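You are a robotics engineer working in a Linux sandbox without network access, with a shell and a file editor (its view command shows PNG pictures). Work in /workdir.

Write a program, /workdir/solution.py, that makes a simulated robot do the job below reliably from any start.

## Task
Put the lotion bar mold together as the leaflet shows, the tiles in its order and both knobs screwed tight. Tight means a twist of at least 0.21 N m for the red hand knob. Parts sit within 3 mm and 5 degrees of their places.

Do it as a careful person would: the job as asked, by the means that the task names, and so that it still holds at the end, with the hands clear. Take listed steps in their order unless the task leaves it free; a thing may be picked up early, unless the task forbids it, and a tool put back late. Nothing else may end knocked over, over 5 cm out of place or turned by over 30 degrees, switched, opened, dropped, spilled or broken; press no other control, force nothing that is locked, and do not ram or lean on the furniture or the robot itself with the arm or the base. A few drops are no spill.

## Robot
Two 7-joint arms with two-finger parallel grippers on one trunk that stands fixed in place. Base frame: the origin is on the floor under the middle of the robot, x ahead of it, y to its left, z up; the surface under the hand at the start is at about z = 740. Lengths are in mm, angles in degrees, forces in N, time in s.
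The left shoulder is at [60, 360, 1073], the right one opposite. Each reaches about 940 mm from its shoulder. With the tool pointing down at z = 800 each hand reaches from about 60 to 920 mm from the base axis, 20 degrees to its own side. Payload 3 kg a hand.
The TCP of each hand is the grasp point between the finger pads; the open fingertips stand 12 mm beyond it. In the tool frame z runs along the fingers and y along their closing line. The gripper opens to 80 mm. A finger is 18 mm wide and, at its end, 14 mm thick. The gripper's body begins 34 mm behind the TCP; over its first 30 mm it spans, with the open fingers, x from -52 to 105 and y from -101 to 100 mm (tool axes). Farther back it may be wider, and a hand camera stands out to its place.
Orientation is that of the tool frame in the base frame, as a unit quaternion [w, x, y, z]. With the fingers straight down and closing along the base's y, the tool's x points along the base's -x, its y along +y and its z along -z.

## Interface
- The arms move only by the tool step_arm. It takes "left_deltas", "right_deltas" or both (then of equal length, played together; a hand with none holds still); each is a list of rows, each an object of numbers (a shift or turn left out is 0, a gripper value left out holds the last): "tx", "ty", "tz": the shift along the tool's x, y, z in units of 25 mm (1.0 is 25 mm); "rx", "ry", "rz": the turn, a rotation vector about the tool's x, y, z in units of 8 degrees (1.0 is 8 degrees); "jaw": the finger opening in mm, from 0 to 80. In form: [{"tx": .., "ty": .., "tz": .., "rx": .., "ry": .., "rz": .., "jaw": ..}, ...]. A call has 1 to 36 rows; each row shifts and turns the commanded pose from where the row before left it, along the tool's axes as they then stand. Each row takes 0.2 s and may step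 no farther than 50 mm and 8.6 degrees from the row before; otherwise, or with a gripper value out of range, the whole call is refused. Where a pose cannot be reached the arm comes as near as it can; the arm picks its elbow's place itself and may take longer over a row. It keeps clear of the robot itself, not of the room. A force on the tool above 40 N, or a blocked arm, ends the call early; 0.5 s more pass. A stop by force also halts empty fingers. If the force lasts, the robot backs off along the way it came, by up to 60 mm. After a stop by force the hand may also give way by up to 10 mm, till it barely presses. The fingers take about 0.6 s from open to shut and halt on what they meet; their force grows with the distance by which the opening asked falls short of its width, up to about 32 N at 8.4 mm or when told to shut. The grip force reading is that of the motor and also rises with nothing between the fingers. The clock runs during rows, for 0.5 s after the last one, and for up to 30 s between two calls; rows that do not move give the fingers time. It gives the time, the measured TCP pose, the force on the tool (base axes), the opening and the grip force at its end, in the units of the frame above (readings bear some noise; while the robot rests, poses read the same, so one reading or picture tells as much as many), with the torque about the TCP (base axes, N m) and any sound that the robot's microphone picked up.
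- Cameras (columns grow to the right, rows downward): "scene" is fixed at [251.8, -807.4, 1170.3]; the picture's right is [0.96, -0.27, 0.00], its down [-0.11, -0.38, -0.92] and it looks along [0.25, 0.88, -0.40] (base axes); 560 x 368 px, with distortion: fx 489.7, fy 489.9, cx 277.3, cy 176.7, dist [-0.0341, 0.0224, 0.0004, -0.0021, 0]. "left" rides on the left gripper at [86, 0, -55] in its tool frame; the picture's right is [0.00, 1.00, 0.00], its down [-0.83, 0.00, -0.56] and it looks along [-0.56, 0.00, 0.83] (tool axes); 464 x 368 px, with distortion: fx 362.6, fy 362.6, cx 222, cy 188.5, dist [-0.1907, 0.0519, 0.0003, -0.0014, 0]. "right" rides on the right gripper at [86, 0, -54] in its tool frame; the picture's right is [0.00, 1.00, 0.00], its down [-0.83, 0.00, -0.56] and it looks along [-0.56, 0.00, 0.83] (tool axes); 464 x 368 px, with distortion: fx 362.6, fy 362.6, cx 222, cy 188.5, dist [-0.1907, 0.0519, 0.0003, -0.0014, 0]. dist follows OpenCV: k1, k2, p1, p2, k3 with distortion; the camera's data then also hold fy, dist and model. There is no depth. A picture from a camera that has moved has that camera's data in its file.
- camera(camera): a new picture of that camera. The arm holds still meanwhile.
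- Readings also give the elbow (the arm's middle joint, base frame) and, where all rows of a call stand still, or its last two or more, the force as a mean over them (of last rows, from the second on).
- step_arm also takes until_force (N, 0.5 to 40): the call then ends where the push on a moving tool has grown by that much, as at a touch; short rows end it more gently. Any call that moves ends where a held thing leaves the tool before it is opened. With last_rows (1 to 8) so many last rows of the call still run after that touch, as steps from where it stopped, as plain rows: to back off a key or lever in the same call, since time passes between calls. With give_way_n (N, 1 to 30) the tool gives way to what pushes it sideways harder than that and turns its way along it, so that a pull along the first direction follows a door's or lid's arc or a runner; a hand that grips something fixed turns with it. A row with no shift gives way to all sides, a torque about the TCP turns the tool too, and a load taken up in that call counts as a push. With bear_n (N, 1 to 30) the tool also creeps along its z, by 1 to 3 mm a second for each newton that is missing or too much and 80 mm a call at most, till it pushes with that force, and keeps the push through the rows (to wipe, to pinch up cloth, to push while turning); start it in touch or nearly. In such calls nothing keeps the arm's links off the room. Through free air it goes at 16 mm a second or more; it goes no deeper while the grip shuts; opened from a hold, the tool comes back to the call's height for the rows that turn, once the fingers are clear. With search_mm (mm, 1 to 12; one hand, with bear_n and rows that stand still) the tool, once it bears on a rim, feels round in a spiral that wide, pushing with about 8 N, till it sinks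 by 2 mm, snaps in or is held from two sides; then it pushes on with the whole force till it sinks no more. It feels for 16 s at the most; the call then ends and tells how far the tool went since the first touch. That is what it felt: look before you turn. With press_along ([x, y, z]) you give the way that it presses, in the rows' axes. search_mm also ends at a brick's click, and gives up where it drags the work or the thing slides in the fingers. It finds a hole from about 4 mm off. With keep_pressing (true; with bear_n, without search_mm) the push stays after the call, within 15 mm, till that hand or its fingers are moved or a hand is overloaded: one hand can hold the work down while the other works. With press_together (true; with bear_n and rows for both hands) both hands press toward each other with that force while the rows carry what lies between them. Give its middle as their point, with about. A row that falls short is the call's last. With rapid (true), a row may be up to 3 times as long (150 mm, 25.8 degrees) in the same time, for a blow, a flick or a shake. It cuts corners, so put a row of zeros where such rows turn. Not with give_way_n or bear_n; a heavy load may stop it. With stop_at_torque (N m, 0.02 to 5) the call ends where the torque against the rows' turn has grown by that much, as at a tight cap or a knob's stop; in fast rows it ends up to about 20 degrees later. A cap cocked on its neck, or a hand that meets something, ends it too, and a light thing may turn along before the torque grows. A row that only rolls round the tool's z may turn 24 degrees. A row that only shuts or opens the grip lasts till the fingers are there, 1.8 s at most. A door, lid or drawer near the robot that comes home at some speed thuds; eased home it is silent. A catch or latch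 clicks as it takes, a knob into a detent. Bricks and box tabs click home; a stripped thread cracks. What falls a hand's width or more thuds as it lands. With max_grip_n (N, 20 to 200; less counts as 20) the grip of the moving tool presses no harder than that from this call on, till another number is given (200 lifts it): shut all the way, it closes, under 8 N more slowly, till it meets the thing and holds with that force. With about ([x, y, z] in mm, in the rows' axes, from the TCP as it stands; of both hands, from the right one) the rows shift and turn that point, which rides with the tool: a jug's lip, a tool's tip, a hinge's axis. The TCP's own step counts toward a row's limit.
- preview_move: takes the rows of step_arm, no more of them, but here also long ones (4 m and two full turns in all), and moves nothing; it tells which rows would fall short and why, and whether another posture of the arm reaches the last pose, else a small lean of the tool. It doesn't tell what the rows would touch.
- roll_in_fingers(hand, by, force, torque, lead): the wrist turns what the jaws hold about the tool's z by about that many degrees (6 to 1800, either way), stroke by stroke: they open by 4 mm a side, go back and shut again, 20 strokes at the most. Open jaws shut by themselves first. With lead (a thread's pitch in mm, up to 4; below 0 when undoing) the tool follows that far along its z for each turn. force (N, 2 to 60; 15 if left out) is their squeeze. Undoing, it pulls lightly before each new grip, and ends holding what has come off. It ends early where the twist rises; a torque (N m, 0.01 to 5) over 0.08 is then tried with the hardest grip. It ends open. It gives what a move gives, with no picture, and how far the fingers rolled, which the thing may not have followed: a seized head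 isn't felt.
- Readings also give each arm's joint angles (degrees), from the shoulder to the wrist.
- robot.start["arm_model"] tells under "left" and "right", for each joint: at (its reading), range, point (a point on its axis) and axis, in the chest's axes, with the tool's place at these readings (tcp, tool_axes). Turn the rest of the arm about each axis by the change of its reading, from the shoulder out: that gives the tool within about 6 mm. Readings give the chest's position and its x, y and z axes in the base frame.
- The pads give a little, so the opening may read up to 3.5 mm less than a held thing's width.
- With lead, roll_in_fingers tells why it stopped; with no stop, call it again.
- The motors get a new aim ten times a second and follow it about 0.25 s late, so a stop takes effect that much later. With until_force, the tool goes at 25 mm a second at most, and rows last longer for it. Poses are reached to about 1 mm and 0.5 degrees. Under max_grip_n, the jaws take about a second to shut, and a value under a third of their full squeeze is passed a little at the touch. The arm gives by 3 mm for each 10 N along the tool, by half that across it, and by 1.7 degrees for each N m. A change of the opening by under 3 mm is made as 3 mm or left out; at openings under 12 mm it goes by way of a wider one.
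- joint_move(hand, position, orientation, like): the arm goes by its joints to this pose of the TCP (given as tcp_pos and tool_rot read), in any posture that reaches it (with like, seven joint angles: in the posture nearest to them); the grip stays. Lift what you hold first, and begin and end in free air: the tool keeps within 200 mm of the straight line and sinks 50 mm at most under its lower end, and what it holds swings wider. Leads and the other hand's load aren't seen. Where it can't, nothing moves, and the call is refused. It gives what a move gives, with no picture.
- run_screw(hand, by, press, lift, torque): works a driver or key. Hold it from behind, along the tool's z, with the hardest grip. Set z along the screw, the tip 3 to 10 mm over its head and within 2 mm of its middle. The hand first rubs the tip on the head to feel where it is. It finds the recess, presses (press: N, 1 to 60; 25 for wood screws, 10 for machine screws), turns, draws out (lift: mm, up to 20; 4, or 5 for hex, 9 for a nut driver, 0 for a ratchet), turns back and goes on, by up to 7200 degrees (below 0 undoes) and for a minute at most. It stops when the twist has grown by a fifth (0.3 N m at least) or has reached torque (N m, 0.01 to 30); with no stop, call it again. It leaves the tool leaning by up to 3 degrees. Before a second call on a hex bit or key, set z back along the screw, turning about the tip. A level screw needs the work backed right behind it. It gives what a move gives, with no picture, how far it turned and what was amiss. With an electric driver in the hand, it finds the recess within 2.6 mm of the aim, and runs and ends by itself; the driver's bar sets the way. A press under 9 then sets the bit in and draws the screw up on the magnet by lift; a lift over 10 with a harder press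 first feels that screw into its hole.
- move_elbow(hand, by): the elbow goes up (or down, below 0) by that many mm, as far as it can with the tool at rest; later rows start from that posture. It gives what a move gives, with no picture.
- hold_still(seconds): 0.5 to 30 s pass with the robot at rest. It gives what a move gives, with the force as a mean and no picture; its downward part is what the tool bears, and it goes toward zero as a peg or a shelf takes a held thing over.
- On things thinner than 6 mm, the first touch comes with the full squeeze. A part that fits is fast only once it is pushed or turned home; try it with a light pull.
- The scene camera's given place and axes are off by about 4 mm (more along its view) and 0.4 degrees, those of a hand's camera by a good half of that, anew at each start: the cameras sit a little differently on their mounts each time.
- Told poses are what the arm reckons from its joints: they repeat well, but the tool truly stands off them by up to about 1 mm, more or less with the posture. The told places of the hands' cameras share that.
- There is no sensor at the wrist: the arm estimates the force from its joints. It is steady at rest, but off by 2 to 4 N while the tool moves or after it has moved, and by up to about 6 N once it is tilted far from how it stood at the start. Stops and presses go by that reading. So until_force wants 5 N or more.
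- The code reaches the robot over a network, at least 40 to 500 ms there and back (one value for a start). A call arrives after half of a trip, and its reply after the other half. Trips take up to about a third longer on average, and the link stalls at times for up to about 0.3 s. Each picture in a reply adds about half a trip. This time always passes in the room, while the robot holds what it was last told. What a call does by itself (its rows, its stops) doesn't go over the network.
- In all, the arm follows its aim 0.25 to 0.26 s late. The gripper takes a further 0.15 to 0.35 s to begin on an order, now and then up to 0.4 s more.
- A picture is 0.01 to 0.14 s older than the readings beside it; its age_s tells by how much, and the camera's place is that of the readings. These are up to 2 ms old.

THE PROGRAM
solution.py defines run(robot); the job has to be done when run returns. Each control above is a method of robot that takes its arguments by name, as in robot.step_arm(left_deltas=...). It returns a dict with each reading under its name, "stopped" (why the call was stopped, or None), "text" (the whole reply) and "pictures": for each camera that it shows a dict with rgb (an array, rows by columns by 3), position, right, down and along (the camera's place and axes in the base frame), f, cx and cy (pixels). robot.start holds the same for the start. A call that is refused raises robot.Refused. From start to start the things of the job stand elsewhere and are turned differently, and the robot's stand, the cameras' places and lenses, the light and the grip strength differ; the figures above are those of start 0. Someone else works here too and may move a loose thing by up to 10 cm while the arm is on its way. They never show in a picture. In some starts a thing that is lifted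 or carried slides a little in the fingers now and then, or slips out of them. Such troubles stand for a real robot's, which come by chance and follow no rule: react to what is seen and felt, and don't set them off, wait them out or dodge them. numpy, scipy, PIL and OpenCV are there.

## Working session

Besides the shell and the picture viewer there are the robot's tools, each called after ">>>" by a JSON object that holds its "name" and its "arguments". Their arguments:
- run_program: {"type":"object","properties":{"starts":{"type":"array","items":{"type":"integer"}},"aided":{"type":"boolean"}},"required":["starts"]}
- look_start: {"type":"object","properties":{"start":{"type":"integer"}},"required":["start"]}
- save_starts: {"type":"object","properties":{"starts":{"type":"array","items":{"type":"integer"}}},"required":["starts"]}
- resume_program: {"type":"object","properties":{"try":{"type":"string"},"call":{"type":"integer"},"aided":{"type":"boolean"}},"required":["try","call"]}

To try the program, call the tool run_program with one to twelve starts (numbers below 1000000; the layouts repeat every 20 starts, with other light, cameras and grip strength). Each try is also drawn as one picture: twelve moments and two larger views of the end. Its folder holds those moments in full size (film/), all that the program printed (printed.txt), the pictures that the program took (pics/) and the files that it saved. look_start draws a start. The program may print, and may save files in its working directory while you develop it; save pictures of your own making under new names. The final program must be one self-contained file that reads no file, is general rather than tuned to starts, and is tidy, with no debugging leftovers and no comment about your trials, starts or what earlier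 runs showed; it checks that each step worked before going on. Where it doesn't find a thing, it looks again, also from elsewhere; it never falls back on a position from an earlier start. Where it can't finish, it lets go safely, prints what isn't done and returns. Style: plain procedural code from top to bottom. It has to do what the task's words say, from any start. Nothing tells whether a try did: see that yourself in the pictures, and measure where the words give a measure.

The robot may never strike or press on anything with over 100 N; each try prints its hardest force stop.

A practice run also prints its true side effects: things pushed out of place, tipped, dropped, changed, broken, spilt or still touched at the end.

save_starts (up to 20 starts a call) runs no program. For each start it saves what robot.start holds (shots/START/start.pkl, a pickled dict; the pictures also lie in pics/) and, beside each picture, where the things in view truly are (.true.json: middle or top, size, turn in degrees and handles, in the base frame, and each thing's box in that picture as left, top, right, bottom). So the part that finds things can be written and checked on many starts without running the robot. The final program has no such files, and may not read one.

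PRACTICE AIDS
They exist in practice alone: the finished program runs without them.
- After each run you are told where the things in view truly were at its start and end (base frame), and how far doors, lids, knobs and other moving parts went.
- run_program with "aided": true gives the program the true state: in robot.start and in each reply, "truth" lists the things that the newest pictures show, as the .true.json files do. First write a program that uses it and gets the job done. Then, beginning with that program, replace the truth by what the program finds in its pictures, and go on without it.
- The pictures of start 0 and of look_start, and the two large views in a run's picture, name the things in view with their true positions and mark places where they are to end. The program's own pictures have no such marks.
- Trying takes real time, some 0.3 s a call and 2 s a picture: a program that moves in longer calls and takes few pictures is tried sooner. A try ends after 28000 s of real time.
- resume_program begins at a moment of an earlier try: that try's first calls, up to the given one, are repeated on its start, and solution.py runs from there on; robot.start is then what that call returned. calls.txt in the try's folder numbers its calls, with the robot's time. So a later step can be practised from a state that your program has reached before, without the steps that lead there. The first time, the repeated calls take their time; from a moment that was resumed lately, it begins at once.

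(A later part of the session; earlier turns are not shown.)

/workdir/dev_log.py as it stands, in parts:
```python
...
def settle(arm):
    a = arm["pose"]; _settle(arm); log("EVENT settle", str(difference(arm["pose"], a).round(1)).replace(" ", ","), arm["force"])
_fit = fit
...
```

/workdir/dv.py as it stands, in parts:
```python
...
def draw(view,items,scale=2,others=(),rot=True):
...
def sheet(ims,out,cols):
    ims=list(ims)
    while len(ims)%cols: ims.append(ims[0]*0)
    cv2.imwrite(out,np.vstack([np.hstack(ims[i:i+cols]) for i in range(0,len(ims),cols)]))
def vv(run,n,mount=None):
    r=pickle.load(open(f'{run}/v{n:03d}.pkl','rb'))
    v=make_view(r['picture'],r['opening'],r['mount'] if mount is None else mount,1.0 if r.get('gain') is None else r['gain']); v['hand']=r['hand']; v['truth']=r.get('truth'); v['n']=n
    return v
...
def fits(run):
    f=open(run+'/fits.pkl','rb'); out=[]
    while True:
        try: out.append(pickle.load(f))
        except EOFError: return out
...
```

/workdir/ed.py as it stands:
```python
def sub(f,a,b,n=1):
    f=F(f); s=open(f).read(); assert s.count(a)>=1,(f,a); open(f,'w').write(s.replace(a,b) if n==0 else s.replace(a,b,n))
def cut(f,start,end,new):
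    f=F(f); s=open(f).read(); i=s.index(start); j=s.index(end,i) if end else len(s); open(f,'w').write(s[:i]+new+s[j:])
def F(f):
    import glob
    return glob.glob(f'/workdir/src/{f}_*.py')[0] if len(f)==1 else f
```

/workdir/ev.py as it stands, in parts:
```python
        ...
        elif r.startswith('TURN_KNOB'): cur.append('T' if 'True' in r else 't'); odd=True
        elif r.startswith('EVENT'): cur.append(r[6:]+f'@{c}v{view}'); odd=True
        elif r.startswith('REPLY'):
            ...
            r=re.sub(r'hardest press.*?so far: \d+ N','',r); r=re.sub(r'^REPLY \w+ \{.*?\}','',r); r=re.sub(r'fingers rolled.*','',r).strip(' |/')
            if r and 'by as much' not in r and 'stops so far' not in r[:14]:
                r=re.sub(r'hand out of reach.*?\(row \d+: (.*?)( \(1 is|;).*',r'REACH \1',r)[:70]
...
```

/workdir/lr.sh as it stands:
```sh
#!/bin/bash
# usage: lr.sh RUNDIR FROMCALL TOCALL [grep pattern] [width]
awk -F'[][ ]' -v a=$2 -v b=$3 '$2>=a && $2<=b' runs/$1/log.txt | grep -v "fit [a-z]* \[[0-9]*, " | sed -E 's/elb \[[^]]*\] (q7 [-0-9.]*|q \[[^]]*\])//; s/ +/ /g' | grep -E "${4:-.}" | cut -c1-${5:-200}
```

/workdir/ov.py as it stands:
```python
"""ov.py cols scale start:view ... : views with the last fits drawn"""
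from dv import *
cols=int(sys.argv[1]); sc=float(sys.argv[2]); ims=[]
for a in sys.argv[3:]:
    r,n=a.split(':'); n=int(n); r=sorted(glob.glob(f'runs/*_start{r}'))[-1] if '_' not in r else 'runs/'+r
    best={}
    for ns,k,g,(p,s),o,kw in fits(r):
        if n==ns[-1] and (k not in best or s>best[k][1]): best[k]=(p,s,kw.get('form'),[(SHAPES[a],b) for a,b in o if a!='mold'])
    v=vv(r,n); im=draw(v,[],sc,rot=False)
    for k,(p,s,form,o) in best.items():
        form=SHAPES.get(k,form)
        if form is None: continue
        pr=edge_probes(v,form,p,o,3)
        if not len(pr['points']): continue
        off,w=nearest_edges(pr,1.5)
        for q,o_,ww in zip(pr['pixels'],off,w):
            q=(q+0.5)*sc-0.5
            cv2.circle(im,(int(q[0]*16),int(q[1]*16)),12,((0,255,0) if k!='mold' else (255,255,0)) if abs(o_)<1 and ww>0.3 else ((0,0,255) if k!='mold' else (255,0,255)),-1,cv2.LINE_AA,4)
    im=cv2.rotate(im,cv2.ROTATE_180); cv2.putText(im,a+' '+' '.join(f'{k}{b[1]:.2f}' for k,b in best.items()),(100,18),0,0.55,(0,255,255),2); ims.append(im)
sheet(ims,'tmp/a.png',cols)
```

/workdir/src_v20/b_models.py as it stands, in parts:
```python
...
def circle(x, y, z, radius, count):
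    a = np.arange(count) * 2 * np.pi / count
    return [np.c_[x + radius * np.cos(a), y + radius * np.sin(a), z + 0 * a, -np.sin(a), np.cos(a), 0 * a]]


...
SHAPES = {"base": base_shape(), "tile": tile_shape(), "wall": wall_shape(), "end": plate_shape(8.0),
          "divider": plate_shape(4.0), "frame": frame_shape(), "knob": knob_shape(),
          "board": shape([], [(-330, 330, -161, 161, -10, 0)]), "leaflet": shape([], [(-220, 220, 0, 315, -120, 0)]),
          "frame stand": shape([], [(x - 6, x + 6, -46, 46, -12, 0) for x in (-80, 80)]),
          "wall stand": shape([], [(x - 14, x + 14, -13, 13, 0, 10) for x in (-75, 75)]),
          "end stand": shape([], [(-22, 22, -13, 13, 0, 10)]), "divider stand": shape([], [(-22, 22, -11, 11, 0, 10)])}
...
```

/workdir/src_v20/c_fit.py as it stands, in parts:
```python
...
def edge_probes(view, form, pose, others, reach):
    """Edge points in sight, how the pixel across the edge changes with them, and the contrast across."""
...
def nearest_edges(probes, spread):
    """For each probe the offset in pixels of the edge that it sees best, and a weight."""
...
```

>>> {"name": "run_program", "arguments": {"starts": [49,50,53,55,61,63,66,67]}}

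```text
start 49: the program ran to its end; ended at 1402 s after 624 calls; force stops 0; side effects: none; picture: runs/023_start49/film.png
truly, at the start (base frame, mm): mold base middle [513.0, 14.0, 790.0], turned -88.0 degrees; honeycomb tile middle [517.0, 205.0, 756.0], turned -170.0 degrees; flower tile middle [452.0, 284.0, 756.0], turned -99.0 degrees; leaf tile middle [639.0, 211.0, 756.0], turned 107.0 degrees; star tile middle [447.0, 422.0, 746.0], turned 176.0 degrees; stripe tile middle [547.0, 437.0, 746.0], turned -34.0 degrees; long mold wall middle [376.0, 9.0, 772.0], turned -88.0 degrees; long mold wall middle [422.0, 11.0, 772.0], turned -88.0 degrees; mold end middle [633.0, -227.0, 769.0], turned 2.0 degrees; mold divider middle [590.0, -228.0, 769.0], turned 2.0 degrees; mold divider middle [547.0, -230.0, 769.0], turned 2.0 degrees; mold divider middle [504.0, -232.0, 769.0], turned 2.0 degrees; mold divider middle [461.0, -233.0, 769.0], turned 2.0 degrees; mold end middle [418.0, -235.0, 769.0], turned 2.0 degrees; clamp frame middle [627.0, 18.0, 766.0], turned -88.0 degrees; red hand knob middle [431.0, 221.0, 760.0], turned -88.0 degrees
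truly, at the end (base frame, mm): mold base middle [508.0, 12.0, 790.0], turned -90.0 degrees; honeycomb tile middle [507.0, 92.0, 776.0], turned 90.0 degrees; flower tile middle [508.0, 52.0, 776.0], turned -89.0 degrees; leaf tile middle [508.0, 12.0, 776.0], turned 91.0 degrees; long mold wall middle [476.0, 12.0, 786.0], turned -89.0 degrees; long mold wall middle [540.0, 13.0, 786.0], turned -90.0 degrees; mold end middle [507.0, 114.0, 789.0], turned -89.0 degrees; mold divider middle [508.0, 72.0, 789.0], turned -89.0 degrees; mold divider middle [508.0, 33.0, 789.0], turned -89.0 degrees; mold divider middle [509.0, -8.0, 789.0], turned -89.0 degrees; mold divider middle [509.0, -48.0, 789.0], turned -89.0 degrees; mold end middle [509.0, -90.0, 789.0], turned -89.0 degrees; clamp frame middle [508.0, 11.0, 812.0], turned -90.0 degrees; red hand knob middle [509.0, -121.0, 826.0], turned -168.0 degrees; red hand knob middle [507.0, 145.0, 826.0], turned -38.0 degrees; guest towel middle [696.0, -452.0, 759.0], its own corners [[640.0, -343.0, 743.0], [624.0, -482.0, 759.0], [586.0, -562.0, 747.0], [715.0, -356.0, 790.0]], 33% lying open

start 50: the program ran to its end; ended at 1531 s after 620 calls; force stops 0; side effects: none; picture: runs/023_start50/film.png
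truly, at the start (base frame, mm): mold base middle [564.0, -16.0, 790.0], turned -88.0 degrees; honeycomb tile middle [569.0, 197.0, 756.0], turned 136.0 degrees; flower tile middle [560.0, 283.0, 756.0], turned 27.0 degrees; leaf tile middle [646.0, 197.0, 756.0], turned -88.0 degrees; star tile middle [630.0, 382.0, 746.0], turned 105.0 degrees; stripe tile middle [488.0, 313.0, 756.0], turned -169.0 degrees; long mold wall middle [426.0, -22.0, 772.0], turned -88.0 degrees; long mold wall middle [472.0, -20.0, 772.0], turned -88.0 degrees; mold end middle [684.0, -257.0, 769.0], turned 2.0 degrees; mold divider middle [641.0, -258.0, 769.0], turned 2.0 degrees; mold divider middle [598.0, -260.0, 769.0], turned 2.0 degrees; mold divider middle [555.0, -262.0, 769.0], turned 2.0 degrees; mold divider middle [512.0, -264.0, 769.0], turned 2.0 degrees; mold end middle [469.0, -265.0, 769.0], turned 2.0 degrees; clamp frame middle [678.0, -12.0, 766.0], turned -88.0 degrees; red hand knob middle [481.0, 191.0, 760.0], turned -88.0 degrees
truly, at the end (base frame, mm): mold base middle [558.0, -17.0, 790.0], turned -88.0 degrees; honeycomb tile middle [556.0, 63.0, 776.0], turned 92.0 degrees; flower tile middle [557.0, 23.0, 776.0], turned -88.0 degrees; leaf tile middle [558.0, -17.0, 776.0], turned -88.0 degrees; star tile middle [559.0, -57.0, 776.0], turned 92.0 degrees; stripe tile middle [560.0, -97.0, 776.0], turned 92.0 degrees; long mold wall middle [526.0, -18.0, 786.0], turned -88.0 degrees; long mold wall middle [590.0, -16.0, 786.0], turned -88.0 degrees; mold end middle [556.0, 85.0, 789.0], turned -88.0 degrees; mold divider middle [557.0, 44.0, 789.0], turned -88.0 degrees; mold divider middle [558.0, 3.0, 789.0], turned -88.0 degrees; mold divider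 middle [559.0, -37.0, 789.0], turned -88.0 degrees; mold divider middle [560.0, -77.0, 789.0], turned -88.0 degrees; mold end middle [561.0, -119.0, 789.0], turned -88.0 degrees; clamp frame middle [559.0, -16.0, 812.0], turned -89.0 degrees; red hand knob middle [562.0, -150.0, 826.0], turned -134.0 degrees

start 53: the program ran to its end; ended at 1324 s after 744 calls; force stops 0; side effects: none; picture: runs/023_start53/film.png
truly, at the start (base frame, mm): mold base middle [503.0, -13.0, 790.0], turned -90.0 degrees; honeycomb tile middle [529.0, 193.0, 756.0], turned -4.0 degrees; flower tile middle [401.0, 274.0, 756.0], turned 68.0 degrees; leaf tile middle [620.0, 196.0, 756.0], turned 176.0 degrees; star tile middle [376.0, 389.0, 746.0], turned 64.0 degrees; stripe tile middle [507.0, 308.0, 756.0], turned 26.0 degrees; long mold wall middle [365.0, -12.0, 772.0], turned -90.0 degrees; long mold wall middle [411.0, -12.0, 772.0], turned -90.0 degrees; mold end middle [612.0, -258.0, 769.0], turned 0.0 degrees; mold divider middle [569.0, -258.0, 769.0], turned 0.0 degrees; mold divider middle [526.0, -258.0, 769.0], turned 0.0 degrees; mold divider middle [483.0, -258.0, 769.0], turned 0.0 degrees; mold divider middle [440.0, -257.0, 769.0], turned 0.0 degrees; mold end middle [397.0, -257.0, 769.0], turned 0.0 degrees; clamp frame middle [617.0, -14.0, 766.0], turned -90.0 degrees; red hand knob middle [430.0, 198.0, 760.0], turned -90.0 degrees
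truly, at the end (base frame, mm): mold base middle [501.0, -14.0, 790.0], turned -90.0 degrees; honeycomb tile middle [502.0, 66.0, 776.0], turned -90.0 degrees; flower tile middle [502.0, 26.0, 776.0], turned 90.0 degrees; leaf tile middle [502.0, -14.0, 776.0], turned 90.0 degrees; star tile middle [501.0, -54.0, 776.0], turned 90.0 degrees; stripe tile middle [501.0, -94.0, 776.0], turned -90.0 degrees; long mold wall middle [470.0, -14.0, 786.0], turned -90.0 degrees; long mold wall middle [534.0, -15.0, 786.0], turned -90.0 degrees; mold end middle [502.0, 88.0, 789.0], turned -90.0 degrees; mold divider middle [502.0, 5.0, 789.0], turned -90.0 degrees; mold divider middle [502.0, -34.0, 789.0], turned -90.0 degrees; mold divider middle [501.0, -75.0, 789.0], turned -90.0 degrees; mold divider middle [428.0, -221.0, 761.0], turned 90.0 degrees; mold end middle [501.0, -116.0, 789.0], turned -90.0 degrees; clamp frame middle [617.0, -14.0, 766.0], turned -90.0 degrees; red hand knob middle [430.0, 198.0, 760.0], turned -90.0 degrees
Not done: divider gave up

start 55: the program ran to its end; ended at 1290 s after 558 calls; force stops 0; side effects: none; picture: runs/023_start55/film.png
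truly, at the start (base frame, mm): mold base middle [561.0, -10.0, 790.0], turned -90.0 degrees; honeycomb tile middle [551.0, 200.0, 756.0], turned -90.0 degrees; flower tile middle [625.0, 330.0, 754.0], turned 15.0 degrees; leaf tile middle [627.0, 223.0, 756.0], turned -172.0 degrees; star tile middle [541.0, 380.0, 746.0], turned -66.0 degrees; stripe tile middle [697.0, 268.0, 756.0], turned 158.0 degrees; long mold wall middle [423.0, -10.0, 772.0], turned -90.0 degrees; long mold wall middle [469.0, -10.0, 772.0], turned -90.0 degrees; mold end middle [671.0, -255.0, 769.0], turned 0.0 degrees; mold divider middle [628.0, -255.0, 769.0], turned 0.0 degrees; mold divider middle [585.0, -255.0, 769.0], turned 0.0 degrees; mold divider middle [542.0, -255.0, 769.0], turned 0.0 degrees; mold divider middle [499.0, -255.0, 769.0], turned 0.0 degrees; mold end middle [456.0, -255.0, 769.0], turned 0.0 degrees; clamp frame middle [675.0, -10.0, 766.0], turned -90.0 degrees; red hand knob middle [473.0, 182.0, 760.0], turned 87.0 degrees
truly, at the end (base frame, mm): mold base middle [554.0, -12.0, 790.0], turned -91.0 degrees; honeycomb tile middle [555.0, 69.0, 776.0], turned -91.0 degrees; flower tile middle [555.0, 29.0, 776.0], turned -91.0 degrees; stripe tile middle [553.0, -91.0, 776.0], turned 89.0 degrees; long mold wall middle [522.0, -11.0, 786.0], turned -91.0 degrees; long mold wall middle [586.0, -12.0, 786.0], turned -91.0 degrees; mold end middle [556.0, 90.0, 789.0], turned -91.0 degrees; mold divider middle [555.0, 49.0, 789.0], turned -91.0 degrees; mold divider middle [555.0, 8.0, 789.0], turned -91.0 degrees; mold divider middle [554.0, -32.0, 789.0], turned -91.0 degrees; mold divider middle [553.0, -72.0, 789.0], turned -91.0 degrees; mold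 end middle [553.0, -114.0, 789.0], turned -91.0 degrees; clamp frame middle [555.0, -12.0, 812.0], turned -91.0 degrees; red hand knob middle [552.0, -145.0, 826.0], turned 15.0 degrees; red hand knob middle [557.0, 121.0, 826.0], turned -92.0 degrees

start 61: the program ran to its end; ended at 1106 s after 645 calls; force stops 0; side effects: none; picture: runs/023_start61/film.png
truly, at the start (base frame, mm): mold base middle [661.0, 140.0, 790.0], turned -90.0 degrees; honeycomb tile middle [651.0, 350.0, 756.0], turned -90.0 degrees; flower tile middle [531.0, 527.0, 746.0], turned 64.0 degrees; leaf tile middle [763.0, 359.0, 756.0], turned -155.0 degrees; star tile middle [640.0, 535.0, 746.0], turned 103.0 degrees; stripe tile middle [732.0, 483.0, 753.0], turned -15.0 degrees; long mold wall middle [523.0, 140.0, 772.0], turned -90.0 degrees; long mold wall middle [569.0, 140.0, 772.0], turned -90.0 degrees; mold end middle [771.0, -105.0, 769.0], turned 0.0 degrees; mold divider middle [728.0, -105.0, 769.0], turned 0.0 degrees; mold divider middle [685.0, -105.0, 769.0], turned 0.0 degrees; mold divider middle [642.0, -105.0, 769.0], turned 0.0 degrees; mold divider middle [599.0, -105.0, 769.0], turned 0.0 degrees; mold end middle [556.0, -105.0, 769.0], turned 0.0 degrees; clamp frame middle [775.0, 140.0, 766.0], turned -90.0 degrees; red hand knob middle [586.0, 350.0, 760.0], turned -90.0 degrees
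truly, at the end (base frame, mm): mold base middle [653.0, 136.0, 790.0], turned -92.0 degrees; honeycomb tile middle [655.0, 216.0, 776.0], turned -92.0 degrees; flower tile middle [654.0, 177.0, 776.0], turned -92.0 degrees; leaf tile middle [653.0, 136.0, 776.0], turned 88.0 degrees; star tile middle [652.0, 97.0, 776.0], turned 88.0 degrees; stripe tile middle [650.0, 57.0, 776.0], turned -92.0 degrees; long mold wall middle [685.0, 135.0, 786.0], turned -92.0 degrees; long mold wall middle [621.0, 138.0, 786.0], turned -92.0 degrees; mold end middle [656.0, 239.0, 789.0], turned -92.0 degrees; mold divider middle [744.0, -105.0, 764.0], turned 82.0 degrees; mold divider middle [656.0, 156.0, 809.0], turned 88.0 degrees; mold divider middle [652.0, 117.0, 789.0], turned 88.0 degrees; mold divider middle [651.0, 77.0, 789.0], turned 88.0 degrees; mold end middle [650.0, 35.0, 789.0], turned 88.0 degrees; clamp frame middle [775.0, 140.0, 766.0], turned -90.0 degrees; red hand knob middle [586.0, 350.0, 760.0], turned -90.0 degrees
Not done: divider gave up

start 63: the program ran to its end; ended at 1150 s after 692 calls; force stops 0; side effects: none; picture: runs/023_start63/film.png
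truly, at the start (base frame, mm): mold base middle [611.0, 40.0, 790.0], turned -90.0 degrees; honeycomb tile middle [601.0, 250.0, 756.0], turned -90.0 degrees; flower tile middle [766.0, 426.0, 746.0], turned 156.0 degrees; leaf tile middle [748.0, 244.0, 756.0], turned 83.0 degrees; star tile middle [519.0, 346.0, 756.0], turned -169.0 degrees; stripe tile middle [694.0, 314.0, 756.0], turned -32.0 degrees; long mold wall middle [473.0, 40.0, 772.0], turned -90.0 degrees; long mold wall middle [519.0, 40.0, 772.0], turned -90.0 degrees; mold end middle [721.0, -205.0, 769.0], turned 0.0 degrees; mold divider middle [678.0, -205.0, 769.0], turned 0.0 degrees; mold divider middle [635.0, -205.0, 769.0], turned 0.0 degrees; mold divider middle [592.0, -205.0, 769.0], turned 0.0 degrees; mold divider middle [549.0, -205.0, 769.0], turned 0.0 degrees; mold end middle [506.0, -205.0, 769.0], turned 0.0 degrees; clamp frame middle [725.0, 40.0, 766.0], turned -90.0 degrees; red hand knob middle [527.0, 193.0, 760.0], turned 102.0 degrees
truly, at the end (base frame, mm): mold base middle [602.0, 42.0, 790.0], turned -92.0 degrees; honeycomb tile middle [604.0, 121.0, 776.0], turned -92.0 degrees; long mold wall middle [634.0, 41.0, 786.0], turned -92.0 degrees; long mold wall middle [570.0, 42.0, 786.0], turned -92.0 degrees; mold end middle [606.0, 144.0, 789.0], turned 88.0 degrees; mold divider middle [604.0, 102.0, 789.0], turned -92.0 degrees; mold divider middle [603.0, 62.0, 789.0], turned -92.0 degrees; mold divider middle [602.0, 22.0, 789.0], turned -92.0 degrees; mold divider middle [601.0, -19.0, 789.0], turned -92.0 degrees; mold end middle [600.0, -60.0, 789.0], turned -92.0 degrees; clamp frame middle [602.0, 42.0, 812.0], turned -92.0 degrees; red hand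 knob middle [527.0, 193.0, 760.0], turned 102.0 degrees; red hand knob middle [822.0, 311.0, 750.0], turned -167.0 degrees
Not done: clamp frame gave up

start 66: the program ran to its end; ended at 955 s after 636 calls; force stops 7, the hardest at 51 N; side effects: none; picture: runs/023_start66/film.png
truly, at the start (base frame, mm): mold base middle [602.0, -42.0, 790.0], turned 88.0 degrees; honeycomb tile middle [629.0, 183.0, 756.0], turned -114.0 degrees; flower tile middle [667.0, 310.0, 756.0], turned -179.0 degrees; leaf tile middle [705.0, 200.0, 756.0], turned -90.0 degrees; star tile middle [522.0, 313.0, 756.0], turned -73.0 degrees; stripe tile middle [611.0, 302.0, 756.0], turned -166.0 degrees; long mold wall middle [476.0, -9.0, 772.0], turned -90.0 degrees; long mold wall middle [522.0, -9.0, 772.0], turned -90.0 degrees; mold end middle [723.0, -255.0, 769.0], turned 0.0 degrees; mold divider middle [680.0, -255.0, 769.0], turned 0.0 degrees; mold divider middle [637.0, -255.0, 769.0], turned 0.0 degrees; mold divider middle [594.0, -255.0, 769.0], turned 0.0 degrees; mold divider middle [551.0, -255.0, 769.0], turned 0.0 degrees; mold end middle [508.0, -254.0, 769.0], turned 0.0 degrees; clamp frame middle [728.0, -10.0, 766.0], turned -90.0 degrees; red hand knob middle [529.0, 155.0, 760.0], turned 92.0 degrees
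truly, at the end (base frame, mm): mold base middle [596.0, -39.0, 790.0], turned 92.0 degrees; honeycomb tile middle [599.0, -120.0, 776.0], turned -88.0 degrees; flower tile middle [598.0, -80.0, 776.0], turned 92.0 degrees; leaf tile middle [597.0, -40.0, 776.0], turned -88.0 degrees; star tile middle [595.0, 0.0, 776.0], turned -88.0 degrees; stripe tile middle [594.0, 40.0, 776.0], turned 92.0 degrees; long mold wall middle [564.0, -41.0, 786.0], turned -88.0 degrees; long mold wall middle [522.0, -5.0, 772.0], turned -90.0 degrees; mold end middle [724.0, -255.0, 769.0], turned 0.0 degrees; mold divider middle [681.0, -255.0, 769.0], turned 0.0 degrees; mold divider middle [638.0, -255.0, 769.0], turned 0.0 degrees; mold divider middle [595.0, -255.0, 769.0], turned 0.0 degrees; mold divider middle [552.0, -255.0, 769.0], turned 0.0 degrees; mold end middle [509.0, -254.0, 769.0], turned 0.0 degrees; clamp frame middle [728.0, -10.0, 766.0], turned -90.0 degrees; red hand knob middle [529.0, 155.0, 760.0], turned 92.0 degrees
Not done: wall gave up

start 67: the program ran to its end; ended at 954 s after 550 calls; force stops 0; side effects: none; picture: runs/023_start67/film.png
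truly, at the start (base frame, mm): mold base middle [661.0, 140.0, 790.0], turned -90.0 degrees; honeycomb tile middle [651.0, 350.0, 756.0], turned -90.0 degrees; flower tile middle [704.0, 513.0, 746.0], turned 40.0 degrees; leaf tile middle [779.0, 359.0, 756.0], turned -117.0 degrees; star tile middle [555.0, 501.0, 752.0], turned 27.0 degrees; stripe tile middle [540.0, 415.0, 756.0], turned -104.0 degrees; long mold wall middle [523.0, 140.0, 772.0], turned -90.0 degrees; long mold wall middle [569.0, 140.0, 772.0], turned -90.0 degrees; mold end middle [771.0, -105.0, 769.0], turned 0.0 degrees; mold divider middle [728.0, -105.0, 769.0], turned 0.0 degrees; mold divider middle [685.0, -105.0, 769.0], turned 0.0 degrees; mold divider middle [642.0, -105.0, 769.0], turned 0.0 degrees; mold divider middle [599.0, -105.0, 769.0], turned 0.0 degrees; mold end middle [556.0, -105.0, 769.0], turned 0.0 degrees; clamp frame middle [775.0, 140.0, 766.0], turned -90.0 degrees; red hand knob middle [586.0, 350.0, 760.0], turned -90.0 degrees
truly, at the end (base frame, mm): mold base middle [660.0, 136.0, 790.0], turned -89.0 degrees; honeycomb tile middle [659.0, 216.0, 776.0], turned -89.0 degrees; flower tile middle [659.0, 176.0, 776.0], turned -89.0 degrees; leaf tile middle [660.0, 136.0, 776.0], turned -89.0 degrees; star tile middle [660.0, 96.0, 776.0], turned -89.0 degrees; stripe tile middle [661.0, 56.0, 776.0], turned -89.0 degrees; long mold wall middle [691.0, 136.0, 786.0], turned -89.0 degrees; long mold wall middle [627.0, 135.0, 786.0], turned -89.0 degrees; mold end middle [658.0, 237.0, 789.0], turned -89.0 degrees; mold divider middle [658.0, 196.0, 801.0], turned -89.0 degrees; mold divider middle [659.0, 156.0, 789.0], turned 91.0 degrees; mold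 divider middle [660.0, 116.0, 789.0], turned 91.0 degrees; mold divider middle [660.0, 76.0, 789.0], turned 91.0 degrees; mold end middle [660.0, 34.0, 789.0], turned 91.0 degrees; clamp frame middle [775.0, 140.0, 766.0], turned -90.0 degrees; red hand knob middle [586.0, 350.0, 760.0], turned -90.0 degrees
Not done: divider gave up
```

```bash
cd /workdir; sed -i 's/str(difference(arm\["pose"\], a).round(1)).replace(" ", ","), arm\["force"\]/",".join(f"{x:.0f}" for x in difference(arm["pose"], a)[:3])/' dev_log.py; python - <<'E'
from ed import *
sub('ev.py',"""            if r and 'by as much' not in r""","""            if 'since the first touch' in r: r=re.sub(r'.*?\\): (.{16}).*',r'\\1',r)
            if r and 'by as much' not in r""")
sub('ev.py',"""cur.append(r[6:]+f'@{c}v{view}')""","""cur.append(re.sub(',+',',',r[6:])[:26]+f'@{c}v{view}')""")
E
python ev.py runs/023_start* | cut -c1-520
```

```text
== runs/023_start49 
   [41] tile yellow: plan(l c8.1 t22 w34) LOST@55v16 setdown@60 plan(l c4.4 t0 w54) push0
   [159] tile orange: plan(l c3.3 t0 w54) PICK-lost@168v52 INSPECT-no@173v54 survey@206v64(12) plan(l c3.0 t8 w54) push1
   [294] end teal: plan(r c4.8 t0 w8) {stopped in row 4 (right hand): the held thing left the tool; the comma}@303 LOST@303v89 survey@343v101(8) plan(r c4.8 t0 w8) push-1
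   [403] divider pale: plan(r c1.3 t0 w4) {it sank and bear}@418 settle [,1.7,1.7,-21.1,-0.@418v120 push-6
   [523] tighten: t t t t t T T T
== runs/023_start50 
   [39] tile yellow: plan(l c1.7 t0 w54) {it sank and bear}@62 settle [-1.7,2.1,-3.5,0.2,@62v17 push-1
   [138] tile orange: plan(l c7.7 t0 w54) {stopped in row 4 (left hand): the held thing left the tool; the comman}@151 LOST@151v44 plan(l c3.1 t8 w54) push0
   [219] end teal: plan(r c4.2 t0 w8) {stopped in row 5 (right hand): the held thing left the tool; the comma}@230 survey@270v77(9) plan(r c4.2 t0 w8) push-2
   [328] divider pale: plan(r c1.3 t0 w4) {it sank and bear}@341 settle [,-3.,-4.6,-16.3,-0@341v95 push0
   [438] knob red: plan(l c8.4 t38 w32) PICK-lost@440v122 plan(l c8.4 t38 w32) PICK-lost@449v126 plan(l c8.4 t38 w32) PICK-lost@456v129 plan(l c8.4 t38 w32) PICK-lost@462v132 plan(l c8.5 t38 w32) LOST@478v138 setdown@483 plan(l c3.5 t8 w32) push8
   [513] tighten: t t t t t T NOTSIT@593v161 T T
== runs/023_start53 Not done: divider gave up
   [141] tile orange: plan(l c3.8 t8 w54) {stopped in row 5 (left hand): the held thing left the tool; the comman}@154 LOST@154v44 INSPECT-no@161v46 survey@194v56(12) plan(l c6.9 t0 w54) PICK-lost@206v60 INSPECT-no@211v62 survey@244v72(12) plan(l c3.2 t8 w54) push0
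   [270] wall pale: plan(l c-0.1 t0 w8) {it sank and bear}@285 settle [-1.7,0.3,-3.3,1.,-@285v82 push-1
   [356] divider pale: plan(r c1.2 t0 w4) {stopped in row 8 (right hand): the held thing left the tool; the comma}@365 LOST@365v102 survey@405v114(6) plan(r c1.2 t0 w4) {it sank and bear}@419 settle [,-2.6,-0.9,-18.3,-@419v117 push-0
   [464] divider pale: survey@499v139(3) survey@533v149(3) survey@567v159(3) survey@601v169(3) survey@635v179(3) survey@669v189(3) survey@703v199(3) survey@737v209(3)
== runs/023_start55 
   [275] divider pale: plan(r c1.3 t0 w4) {it sank and bear}@290 settle [,-2.4,-2.3,-22.,-0@290v80 push-6
   [297] divider pale: plan(r c1.3 t0 w4) {it sank and bear}@312 settle [,0.,0.8,-23.8,-0.1@312v86 push-7
   [369] knob red: plan(l c5.3 t30 w32) PICK-lost@374v104 plan(l c5.2 t30 w32) PICK-lost@385v107 {left REACH joint 6, 7 at its end}@386 {left REACH joint 5, 6 at its end}@388 plan(l c6.0 t38 w32) {left REACH joint 6, 7 at its end}@390 PICK-again@390v109 plan(r c8.0 t52 w32 REGRIP) {left REACH joint 6, 7 at its end}@391 PICK-lost@399v111 plan(r c8.1 t52 w32 REGRIP) {right REACH the arm would meet the other arm}@423 setdown@427 plan(r c4.6 t8 w32) push7
   [461] tighten: t t t t t t T T
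== runs/023_start61 Not done: divider gave up
   [41] tile yellow: plan(l c2.8 t0 w54) PICK-lost@50v15 INSPECT-no@55v17 survey@88v27(16) plan(l c2.4 t0 w54) {it sank and bear}@108 settle [-2.8,-4.1,-5.2,0.5@108v32 push0
   [186] tile orange: plan(l c5.2 t0 w54) {the left tool went since the first touch: [-3.2, -0.9, -0.1]}@203 settle [-3.2,-1.,-2.8,-0.4@203v61 push1
   [229] wall pale: plan(l c-0.1 t0 w8) {it sank and bear}@242 settle [-4.7,-0.2,-3.5,0.2@242v71 push1
   [332] divider pale: plan(l c2.6 t8 w4) {the left tool went since the first touch: [1.0, 0.5, -2.1]}@347 settle [,1.1,0.5,-2.1,0.,1@347v97 push18 NOTSIT@354v99 PRESSDOWN@359 NOTSIT@364v101 survey@402v113(4) plan(r c3.3 t15 w4) LOST@412v115 setdown@417 survey@461v130(5) plan(r c3.3 t15 w4) LOST@471v132 setdown@476 survey@520v147(5) plan(r c3.3 t15 w4) LOST@530v149 setdown@535 survey@579v164(5) plan(r c3.3 t15 w4) LOST@589v166 setdown@594 survey@638v181(4) NOPLAN
== runs/023_start63 Not done: clamp frame gave up
   [89] tile green: plan(l c1.9 t0 w34 REGRIP) setdown@106 plan(l c2.5 t0 w54) {the left tool went since the first touch: [-6.2, 3.1, 0.0]}@124 settle [-6.3,3.2,-2.8,0.,0@124v35 push-0
   [131] tile pink: plan(l c2.2 t0 w54) {it sank and bear}@148 settle [-2.9,-0.7,-3.4,-0.@148v42 push-1
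   [178] wall pale: plan(l c-0.4 t0 w8) push2 NOTSIT@199v57 PRESSDOWN@204
   [290] divider pale: plan(r c1.2 t0 w4) {it sank and bear}@305 settle [,-1.,1.,-22.3,-0.,@305v84 push-4
   [335] divider pale: plan(r c1.3 t0 w4) {it sank and bear}@350 settle [,-0.3,0.2,-21.8,0.@350v97 push-3
   [357] frame dark: plan(l c3.9 t0 w12) push-1 NOTSIT@380v104 PRESSDOWN@385 NOTSIT@390v106 PRESSDOWN@395 NOTSIT@400v108 PRESSDOWN@405 NOTSIT@410v110 survey@447v122(2) survey@481v132(2) survey@515v142(2) survey@549v152(2) survey@583v162(1) survey@617v172(2) survey@651v182(2) survey@685v192(2)
== runs/023_start66 Not done: wall gave up
   [110] tile pink: plan(l c1.8 t0 w54) {it sank and bear}@127 settle [-2.2,0.9,-3.5,-0.1@127v37 push0
   [159] wall pale: plan(l c-0.5 t0 w8) {the left tool went since the first touch: [-5.0, 0.0, -2.2]}@172 settle [-4.8,0.3,-3.3,0.2,@172v49 push-1 NOTSIT@179v51 survey@216v63(10) plan(l c-0.5 t0 w8) {stopped in row 5 (left hand): the force on the tool passed its limit a}@228 LOST@228v65 setdown@233 survey@275v80(10) plan(l c-0.5 t0 w8) {stopped in row 5 (left hand): the force on the tool passed its limit a}@287 LOST@287v82 setdown@292 survey@334v97(10) plan(l c-0.5 t0 w8) {stopped in row 5 (left hand): the force on
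== runs/023_start67 Not done: divider gave up
   [64] tile purple: plan(l c3.0 t0 w54) {the left tool went since the first touch: [-2.2, -2.0, 0.1]}@81 settle [-2.1,-2.2,-2.3,-0.@81v23 push0
   [240] divider pale: plan(l c0.3 t0 w4) {it sank and bear}@258 settle [-2.1,-0.3,-2.7,-0.@258v71 push16
   [303] divider pale: plan(r c5.1 t22 w4) {the right tool went since the first touch: [-2.3, -3.0, -1.0]}@323 settle [-2.2,-3.1,-1.,0.3,@323v87 push1 NOTSIT@333v89 survey@371v101(3) survey@405v111(3) survey@439v121(3) survey@473v131(3) survey@507v141(3) survey@541v151(4) NOPLAN
```

```bash
cd /workdir && for x in "49 410 419" "55 281 291" "55 304 313" "63 297 306" "50 333 342" "67 250 259" "61 338 348"; do set -- $x; echo "-- $1"; ./lr.sh 023_start$1 $2 $3 "fit div|LINE_UP|fit mold" 130 | sed -E 's/\[[0-9]+ [0-9]+s\] //' | tail -n +2; done
```

```text
-- 49
fit divider [119] [-3.79 -0.01 -5.14 -0. 6.96 0.01] 0.81
fit mold [119] [0.04 0.18 1.35 0.01 0.04 0.02] 0.57
fit mold [119] [ 0.05 0.77 1.42 -0.02 -0. 0.14] 0.65
fit divider [120] [ 0.01 0.01 -0.01 -0. -0.02 0. ] 0.61
fit divider [120] [ 0.64 -0. 1.3 -0. -1.34 0. ] 0.8
fit mold [120] [ 0.16 -0.39 1.21 0.03 0.01 -0.17] 0.64
fit mold [120] [ 0.14 -0.24 1.38 0.03 -0.02 -0.05] 0.62
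LINE_UP right <[-20. 0. 20.] h90.0 l0.0> 4 -> <[513.2 34.5 803.8] h-177.9 l174.4> (1.3s)
-- 55
fit divider [79] [-3.03 0. -5.24 0. 5.45 -0.01] 0.84
fit mold [79] [ 0.33 0.07 0.16 -0.02 -0. 0.2 ] 0.59
fit mold [79] [ 0.3 0.07 0.21 -0.03 0.01 0.19] 0.6
fit divider [80] [-0. 0. 0. 0. 0. -0.01] 0.77
fit divider [80] [ 1.62 0.01 2.91 0. -3.11 -0.01] 0.8
fit mold [80] [-0.13 0.16 0.01 -0.04 0.02 0. ] 0.6
fit mold [80] [-0.13 0.18 0.01 -0.04 0.03 0. ] 0.6
LINE_UP right <[-20. 0. 20.] h90.0 l0.0> 4 -> <[560.3 9.9 804.7] h180.0 l174.9> (1.3s)
-- 55
fit divider [85] [-3.82 -0.02 -5.61 0. 7.06 -0. ] 0.81
fit mold [85] [0.08 0.11 0.5 0.05 0.06 0.04] 0.6
fit mold [85] [0.12 0.06 0.65 0.04 0.07 0.03] 0.63
fit divider [86] [ 0.01 -0.03 0.01 -0. 0. 0. ] 0.56
fit divider [86] [ 0.38 -0. 1.58 0. -0.62 -0.01] 0.78
fit mold [86] [-0.15 0.02 0.48 0.02 0.04 0.08] 0.54
fit mold [86] [-0.1 -0.07 0.75 0.02 0.05 0.12] 0.56
LINE_UP right <[-60. 0. 20.] h90.0 l0.0> 4 -> <[558.2 48.6 804.7] h-179.7 l173.7> (1.4s)
-- 63
fit divider [83] [-2.57 -0.03 -4.48 0. 4.25 0.01] 0.84
fit mold [83] [-0.01 0.16 -0.44 -0.02 -0.01 0.18] 0.57
fit mold [83] [ 0.02 0.59 -0.81 -0.01 0.01 0.01] 0.52
fit divider [84] [-0. -0.01 0.01 0. -0. 0. ] 0.79
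fit divider [84] [-2.81 0.03 -4.43 0. 4.9 0. ] 0.81
fit mold [84] [ 0.2 0.09 -0.74 -0.01 0.01 -0. ] 0.52
fit mold [84] [ 0.37 -0.17 -0.78 -0.01 0.06 0.13] 0.53
LINE_UP right <[20. 0. 20.] h90.0 l0.0> 4 -> <[602.5 21.9 804.9] h178.7 l175.7> (1.2s)
-- 50
fit divider [95] [-2.65 -0.08 -4.39 -0.01 4.71 -0. ] 0.89
fit mold [95] [-0.25 0.34 -0.28 -0.02 -0.01 0.06] 0.59
fit mold [95] [-0.39 0.45 0.12 -0.02 0.01 -0.07] 0.55
LINE_UP right <[20. 0. 20.] h90.0 l0.0> 4 -> <[565.7 -34.8 800.3] h-177.8 l179.6> (0.7s)
-- 67
fit divider [69] [ 2.38 -0.05 -4.13 0. -4.17 -0.01] 0.73
fit mold [69] [ 0.32 0.32 -0.18 -0.03 0.06 0.17] 0.66
fit mold [69] [ 0.17 0.55 0.1 -0.03 0.03 0.13] 0.6
fit divider [70] [-0.04 -0.05 0.09 0. -0.06 -0.01] 0.86
fit divider [70] [-2.65 -0.05 3.2 0. 4.61 -0.01] 0.97
fit mold [70] [-0. 0.32 -0.2 -0.03 0.04 0. ] 0.58
fit mold [70] [-0.04 0.66 -0.04 -0.04 0.03 -0.02] 0.58
fit divider [71] [ 0.01 -0.01 0.01 0. -0. -0.01] 0.46
fit divider [71] [ 2.69 -0.04 -3.55 0. -4.81 -0.01] 0.6
fit mold [71] [-0.03 -0.02 0.25 -0.04 0.02 -0.01] 0.62
fit mold [71] [-0.11 -0.05 0.39 -0.04 0. -0.03] 0.62
LINE_UP left <[60. 0. 20.] h-90.0 l0.0> 4 -> <[659. 77.5 803.8] h-179.8 l174.9> (1.7s)
-- 61
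fit divider [96] [ 1.79 -0.03 -2.91 -0. -3.44 -0.01] 0.94
fit mold [96] [ 0.1 0.25 -0.46 -0.01 -0.02 -0.01] 0.52
fit mold [96] [ 0.12 1.15 -0.55 -0.04 -0.01 -0.05] 0.53
fit divider [97] [ 0. 0.01 -0. -0. 0.01 0. ] 0.72
fit divider [97] [ 2.19 -0. -4.17 -0. -4.56 -0. ] 0.69
fit mold [97] [-0.1 -0.04 -0.21 0.01 0.03 -0.05] 0.47
fit mold [97] [ 0.08 0.07 -0.67 -0.07 -0.04 -0.03] 0.5
LINE_UP left <[-20. 0. 20.] h-90.0 l0.0> 4 -> <[654.4 156.5 801.7] h178.3 l168.1> (1.3s)
```

```bash
cd /workdir && cat > ov2.py <<'E'
"""ov2.py RUN:view ... : each fit of the non-mold kind in that view, cropped x3"""
from dv import *
ims=[]; sc=3
for a in sys.argv[1:]:
    r,n=a.split(':'); n=int(n); r='runs/'+r; v=vv(r,n)
    for ns,k,g,(p,s),o,kw in fits(r):
        if n==ns[-1] and k!='mold':
            im=draw(v,[],sc,rot=False); pr=edge_probes(v,SHAPES[k],p,[(SHAPES[a],b) for a,b in o if a!='mold'],3); off,w=nearest_edges(pr,1.5)
            for q,o_,ww in zip(pr['pixels'],off,w):
                q=(q+0.5)*sc-0.5; cv2.circle(im,(int(q[0]*16),int(q[1]*16)),16,(0,255,0) if abs(o_)<1 and ww>0.3 else (0,0,255),-1,cv2.LINE_AA,4)
            im=cv2.rotate(im[:,(222-40)*sc:(222+40)*sc],cv2.ROTATE_180)[100:].copy(); cv2.putText(im,f'{a[-5:]} {s:.2f}',(5,18),0,0.55,(0,255,255),2); ims.append(im)
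sheet(ims,'tmp/a.png',len(ims))
E
python ov2.py 023_start55:79 023_start49:119 023_start67:69
```

```text
(no output)
```

View /workdir/tmp/a.png

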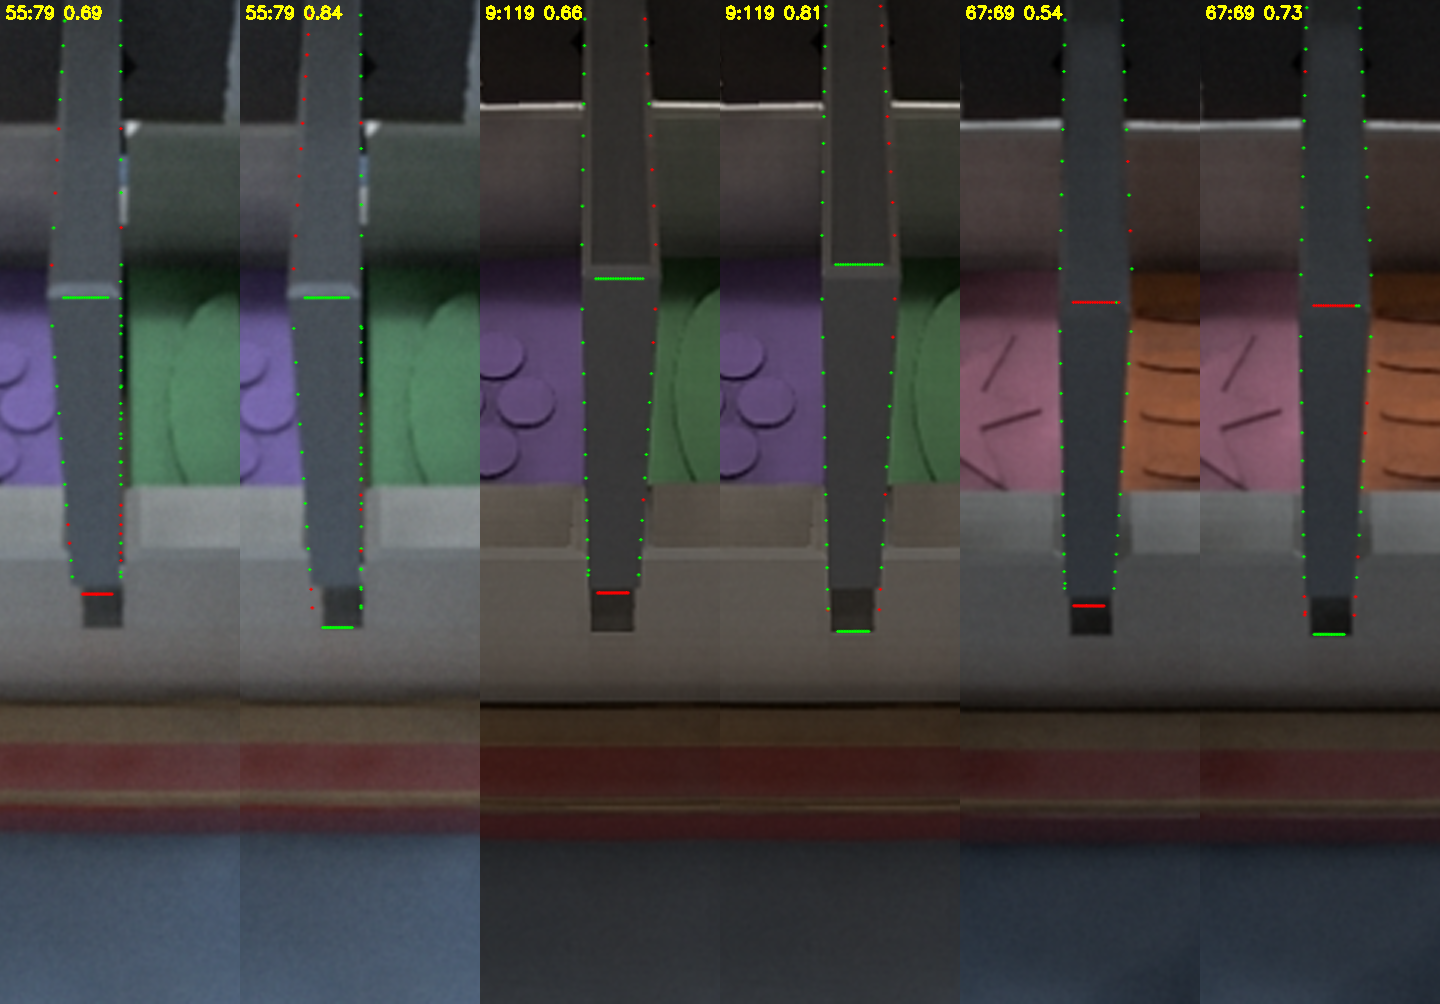

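```bash
cd /workdir && for x in "63 199 199" "63 380 380" "63 410 410" "66 179 179" "67 333 333" "61 354 354" "61 364 364" "50 593 593"; do set -- $x; echo "-- $x"; grep "^\[$2 " runs/023_start$1/log.txt | grep -E "fit|MISFIT" | sed -E 's/\[[0-9]+ [0-9]+s\] //; s/ +/ /g; s/MISFIT.*->/MISFIT/' | head -6; done; ./lr.sh 023_start66 160 174 "move|fit|LINE|PUSH" 150 | tail -12; python ov.py 3 1.2 023_start63:103 023_start63:104 023_start66:50 023_start66:51 023_start61:99 023_start67:89
```

```text
-- 63 199 199
 fit mold [56, 57] [ 0.06 -0.43 -1.85 0.03 0.07 -0.13] 0.88
 fit mold [56, 57] [ 0.03 -0.32 -1.97 0.04 0.06 -0.27] 0.92
 fit wall [56, 57] [ 0.35 -0.26 1.18 0.05 0.33 0.33] 0.49
 fit wall [56, 57] [-2.55 0.14 -0.39 -0.06 1.34 -0.06] 0.94
MISFIT <[-2.6 0.1 2.6] h-0.1 l1.3> (1.2s)
-- 63 380 380
 fit mold [103, 104] [ 0.58 0.17 -1.36 -0.01 -0.06 0.04] 0.6
 fit mold [103, 104] [ 0.63 0.16 -1.44 -0.01 -0.06 0.05] 0.61
 fit frame [103, 104] [ 0.09 -0.15 -2.03 0.11 -0.16 -0.07] 0.95
 fit frame [103, 104] [ 0.13 -0.17 -12.42 0.05 -0.16 -0.05] 0.95
MISFIT <[ 0.1 -0.2 -2. ] h-0.1 l0.2> (1.5s)
-- 63 410 410
 fit mold [109, 110] [ 0.02 0.17 -1.52 0.01 -0.05 -0.07] 0.6
 fit mold [109, 110] [ 0.05 0.14 -1.62 0.01 -0.06 -0.07] 0.62
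 fit frame [109, 110] [-0.01 0.4 -1.89 -0.07 -0.15 0.06] 0.89
 fit frame [109, 110] [ -0.72 0.39 -12.23 -0.28 -0.41 0. ] 0.87
MISFIT <[-0. 0.4 -1.9] h0.1 l0.2> (1.5s)
-- 66 179 179
 fit mold [50, 51] [ 0.65 0.11 -0.03 -0. -0.01 0.06] 0.35
 fit mold [50, 51] [ 1.76 2.61 -0.05 0.01 0. 0.51] 0.4
MISFIT None (1.0s)
-- 67 333 333
 fit mold [88, 89] [ 0.63 -0.62 -0.23 0. 0.05 -0.04] 0.42
 fit mold [88, 89] [ 0.92 -1.93 0.06 -0. 0.05 0.44] 0.66
 fit divider [88, 89] [ 0. 0.51 -0.02 -0.25 -0.26 0.07] 0.38
 fit divider [88, 89] [-0.05 -0.86 -5.56 0.07 0.57 0.37] 0.48
MISFIT None (1.8s)
-- 61 354 354
 fit mold [98, 99] [-0.5 -1.25 -0.24 -0.04 -0.01 -0.22] 0.53
 fit mold [98, 99] [-0.89 -1.74 0.24 -0.01 -0.05 -0.03] 0.67
 fit divider [98, 99] [-0.28 -0.06 0.78 0.08 -0.38 -0.14] 0.25
 fit divider [98, 99] [-3.37 0.15 0.46 0.61 -0.74 -0.76] 0.79
MISFIT <[-3.4 0.2 19.5] h-0.8 l1.0> (1.8s)
-- 61 364 364
 fit mold [100, 101] [-0.22 -0.02 0.05 -0.05 0. 0.03] 0.7
 fit mold [100, 101] [-0.22 -0.02 0.05 -0.05 0. 0.03] 0.7
 fit divider [100, 101] [-0.36 0.09 0.32 -0.05 -0.28 0.04] 0.23
 fit divider [100, 101] [-3.67 0.26 0.43 0.62 -0.59 -0.58] 0.79
MISFIT <[-3.7 0.3 19.4] h-0.6 l0.9> (1.7s)
-- 50 593 593
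 fit mold [161] [ 0.05 0.4 0.12 -0.03 0. -0.24] 0.55
 fit mold [161] [-0.91 0.65 0.8 -0. -0.08 -0.34] 0.7
 fit knob [161] [ 0.07 0.16 0.01 -0.03 0.05 -0.49] 0.22
 fit knob [161] [ 0.26 0.28 -0.41 -0.02 0.06 -0.44] 0.29
 fit knob [161] [ 0.21 0.01 -0.59 -0.09 0.05 -0.37] 0.23
 fit knob [161] [ 1.69 -0.36 -3.76 0.11 0.39 0.84] 0.5
[167 265s] move l [476.3 -9.6 810.3] miss [-0.48 -0.21 -0.45 0. 0.04 -0.07] F [-0.1 0.3 -1.5] w 8.1 {'pace': 8} 
[168 267s] move l [568.5 -40.6 817.3] miss [ 0.52 0.08 -0.6 0.14 -0.1 0.13] F [-0.1 0.6 -0.4] w 8.1 {} 
[169 267s] fit wall [49] [ 0.21 -0.02 -0.14 0. 0.08 0.01] 0.96
[169 267s] fit wall [49] [ 0.26 -0.01 -0.18 0. 0.05 0.01] 0.96
[169 267s] fit mold [49] [-0.32 0.25 0.11 0.02 -0.03 -0.07] 0.82
[169 267s] fit mold [49] [-0.4 0.25 0.06 0.01 -0.03 -0.04] 0.74
[169 267s] LINE_UP left <[ 0. 32. 14.] h0.0 l0.0> 8 -> <[568.2 -41.1 799.6] h88.5 l179.6> (0.3s)
[170 269s] move l [568.2 -41.1 808.6] miss [-0.51 0.54 0.63 0.03 -0.11 0.2 ] F [-0.1 1.5 0.5] w 8.1 {'pace': 5} 
[171 271s] move l [568.2 -41.1 797.6] miss [ 0.49 0.14 4.73 -0.53 -0.19 0.04] F [ 0.1 -0.1 -0.7] w 8.1 {'pace': 3, 'until_force': 8, 'rest': 0} NOT
[172 288s] PUSH_HOME left <[568.2 -41.1 799.6] h88.5 l179.6> wall -> -0.57 (0.0s)
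[173 290s] move l [563.9 -40.7 799. ] miss [-0.2 0. 0. 0. 0. 0.16] F [-1.1 0.7 0.5] w 14.1 {'jaw': 14.0, 'rest': 2} 
[174 292s] move l [563.8 -40.7 834. ] miss [ 2.1 4.9 -4.3 0. 0. 0.08] F [-1.2 -0.2 -0.5] w 14.1 {'pace': 12} NOT
```

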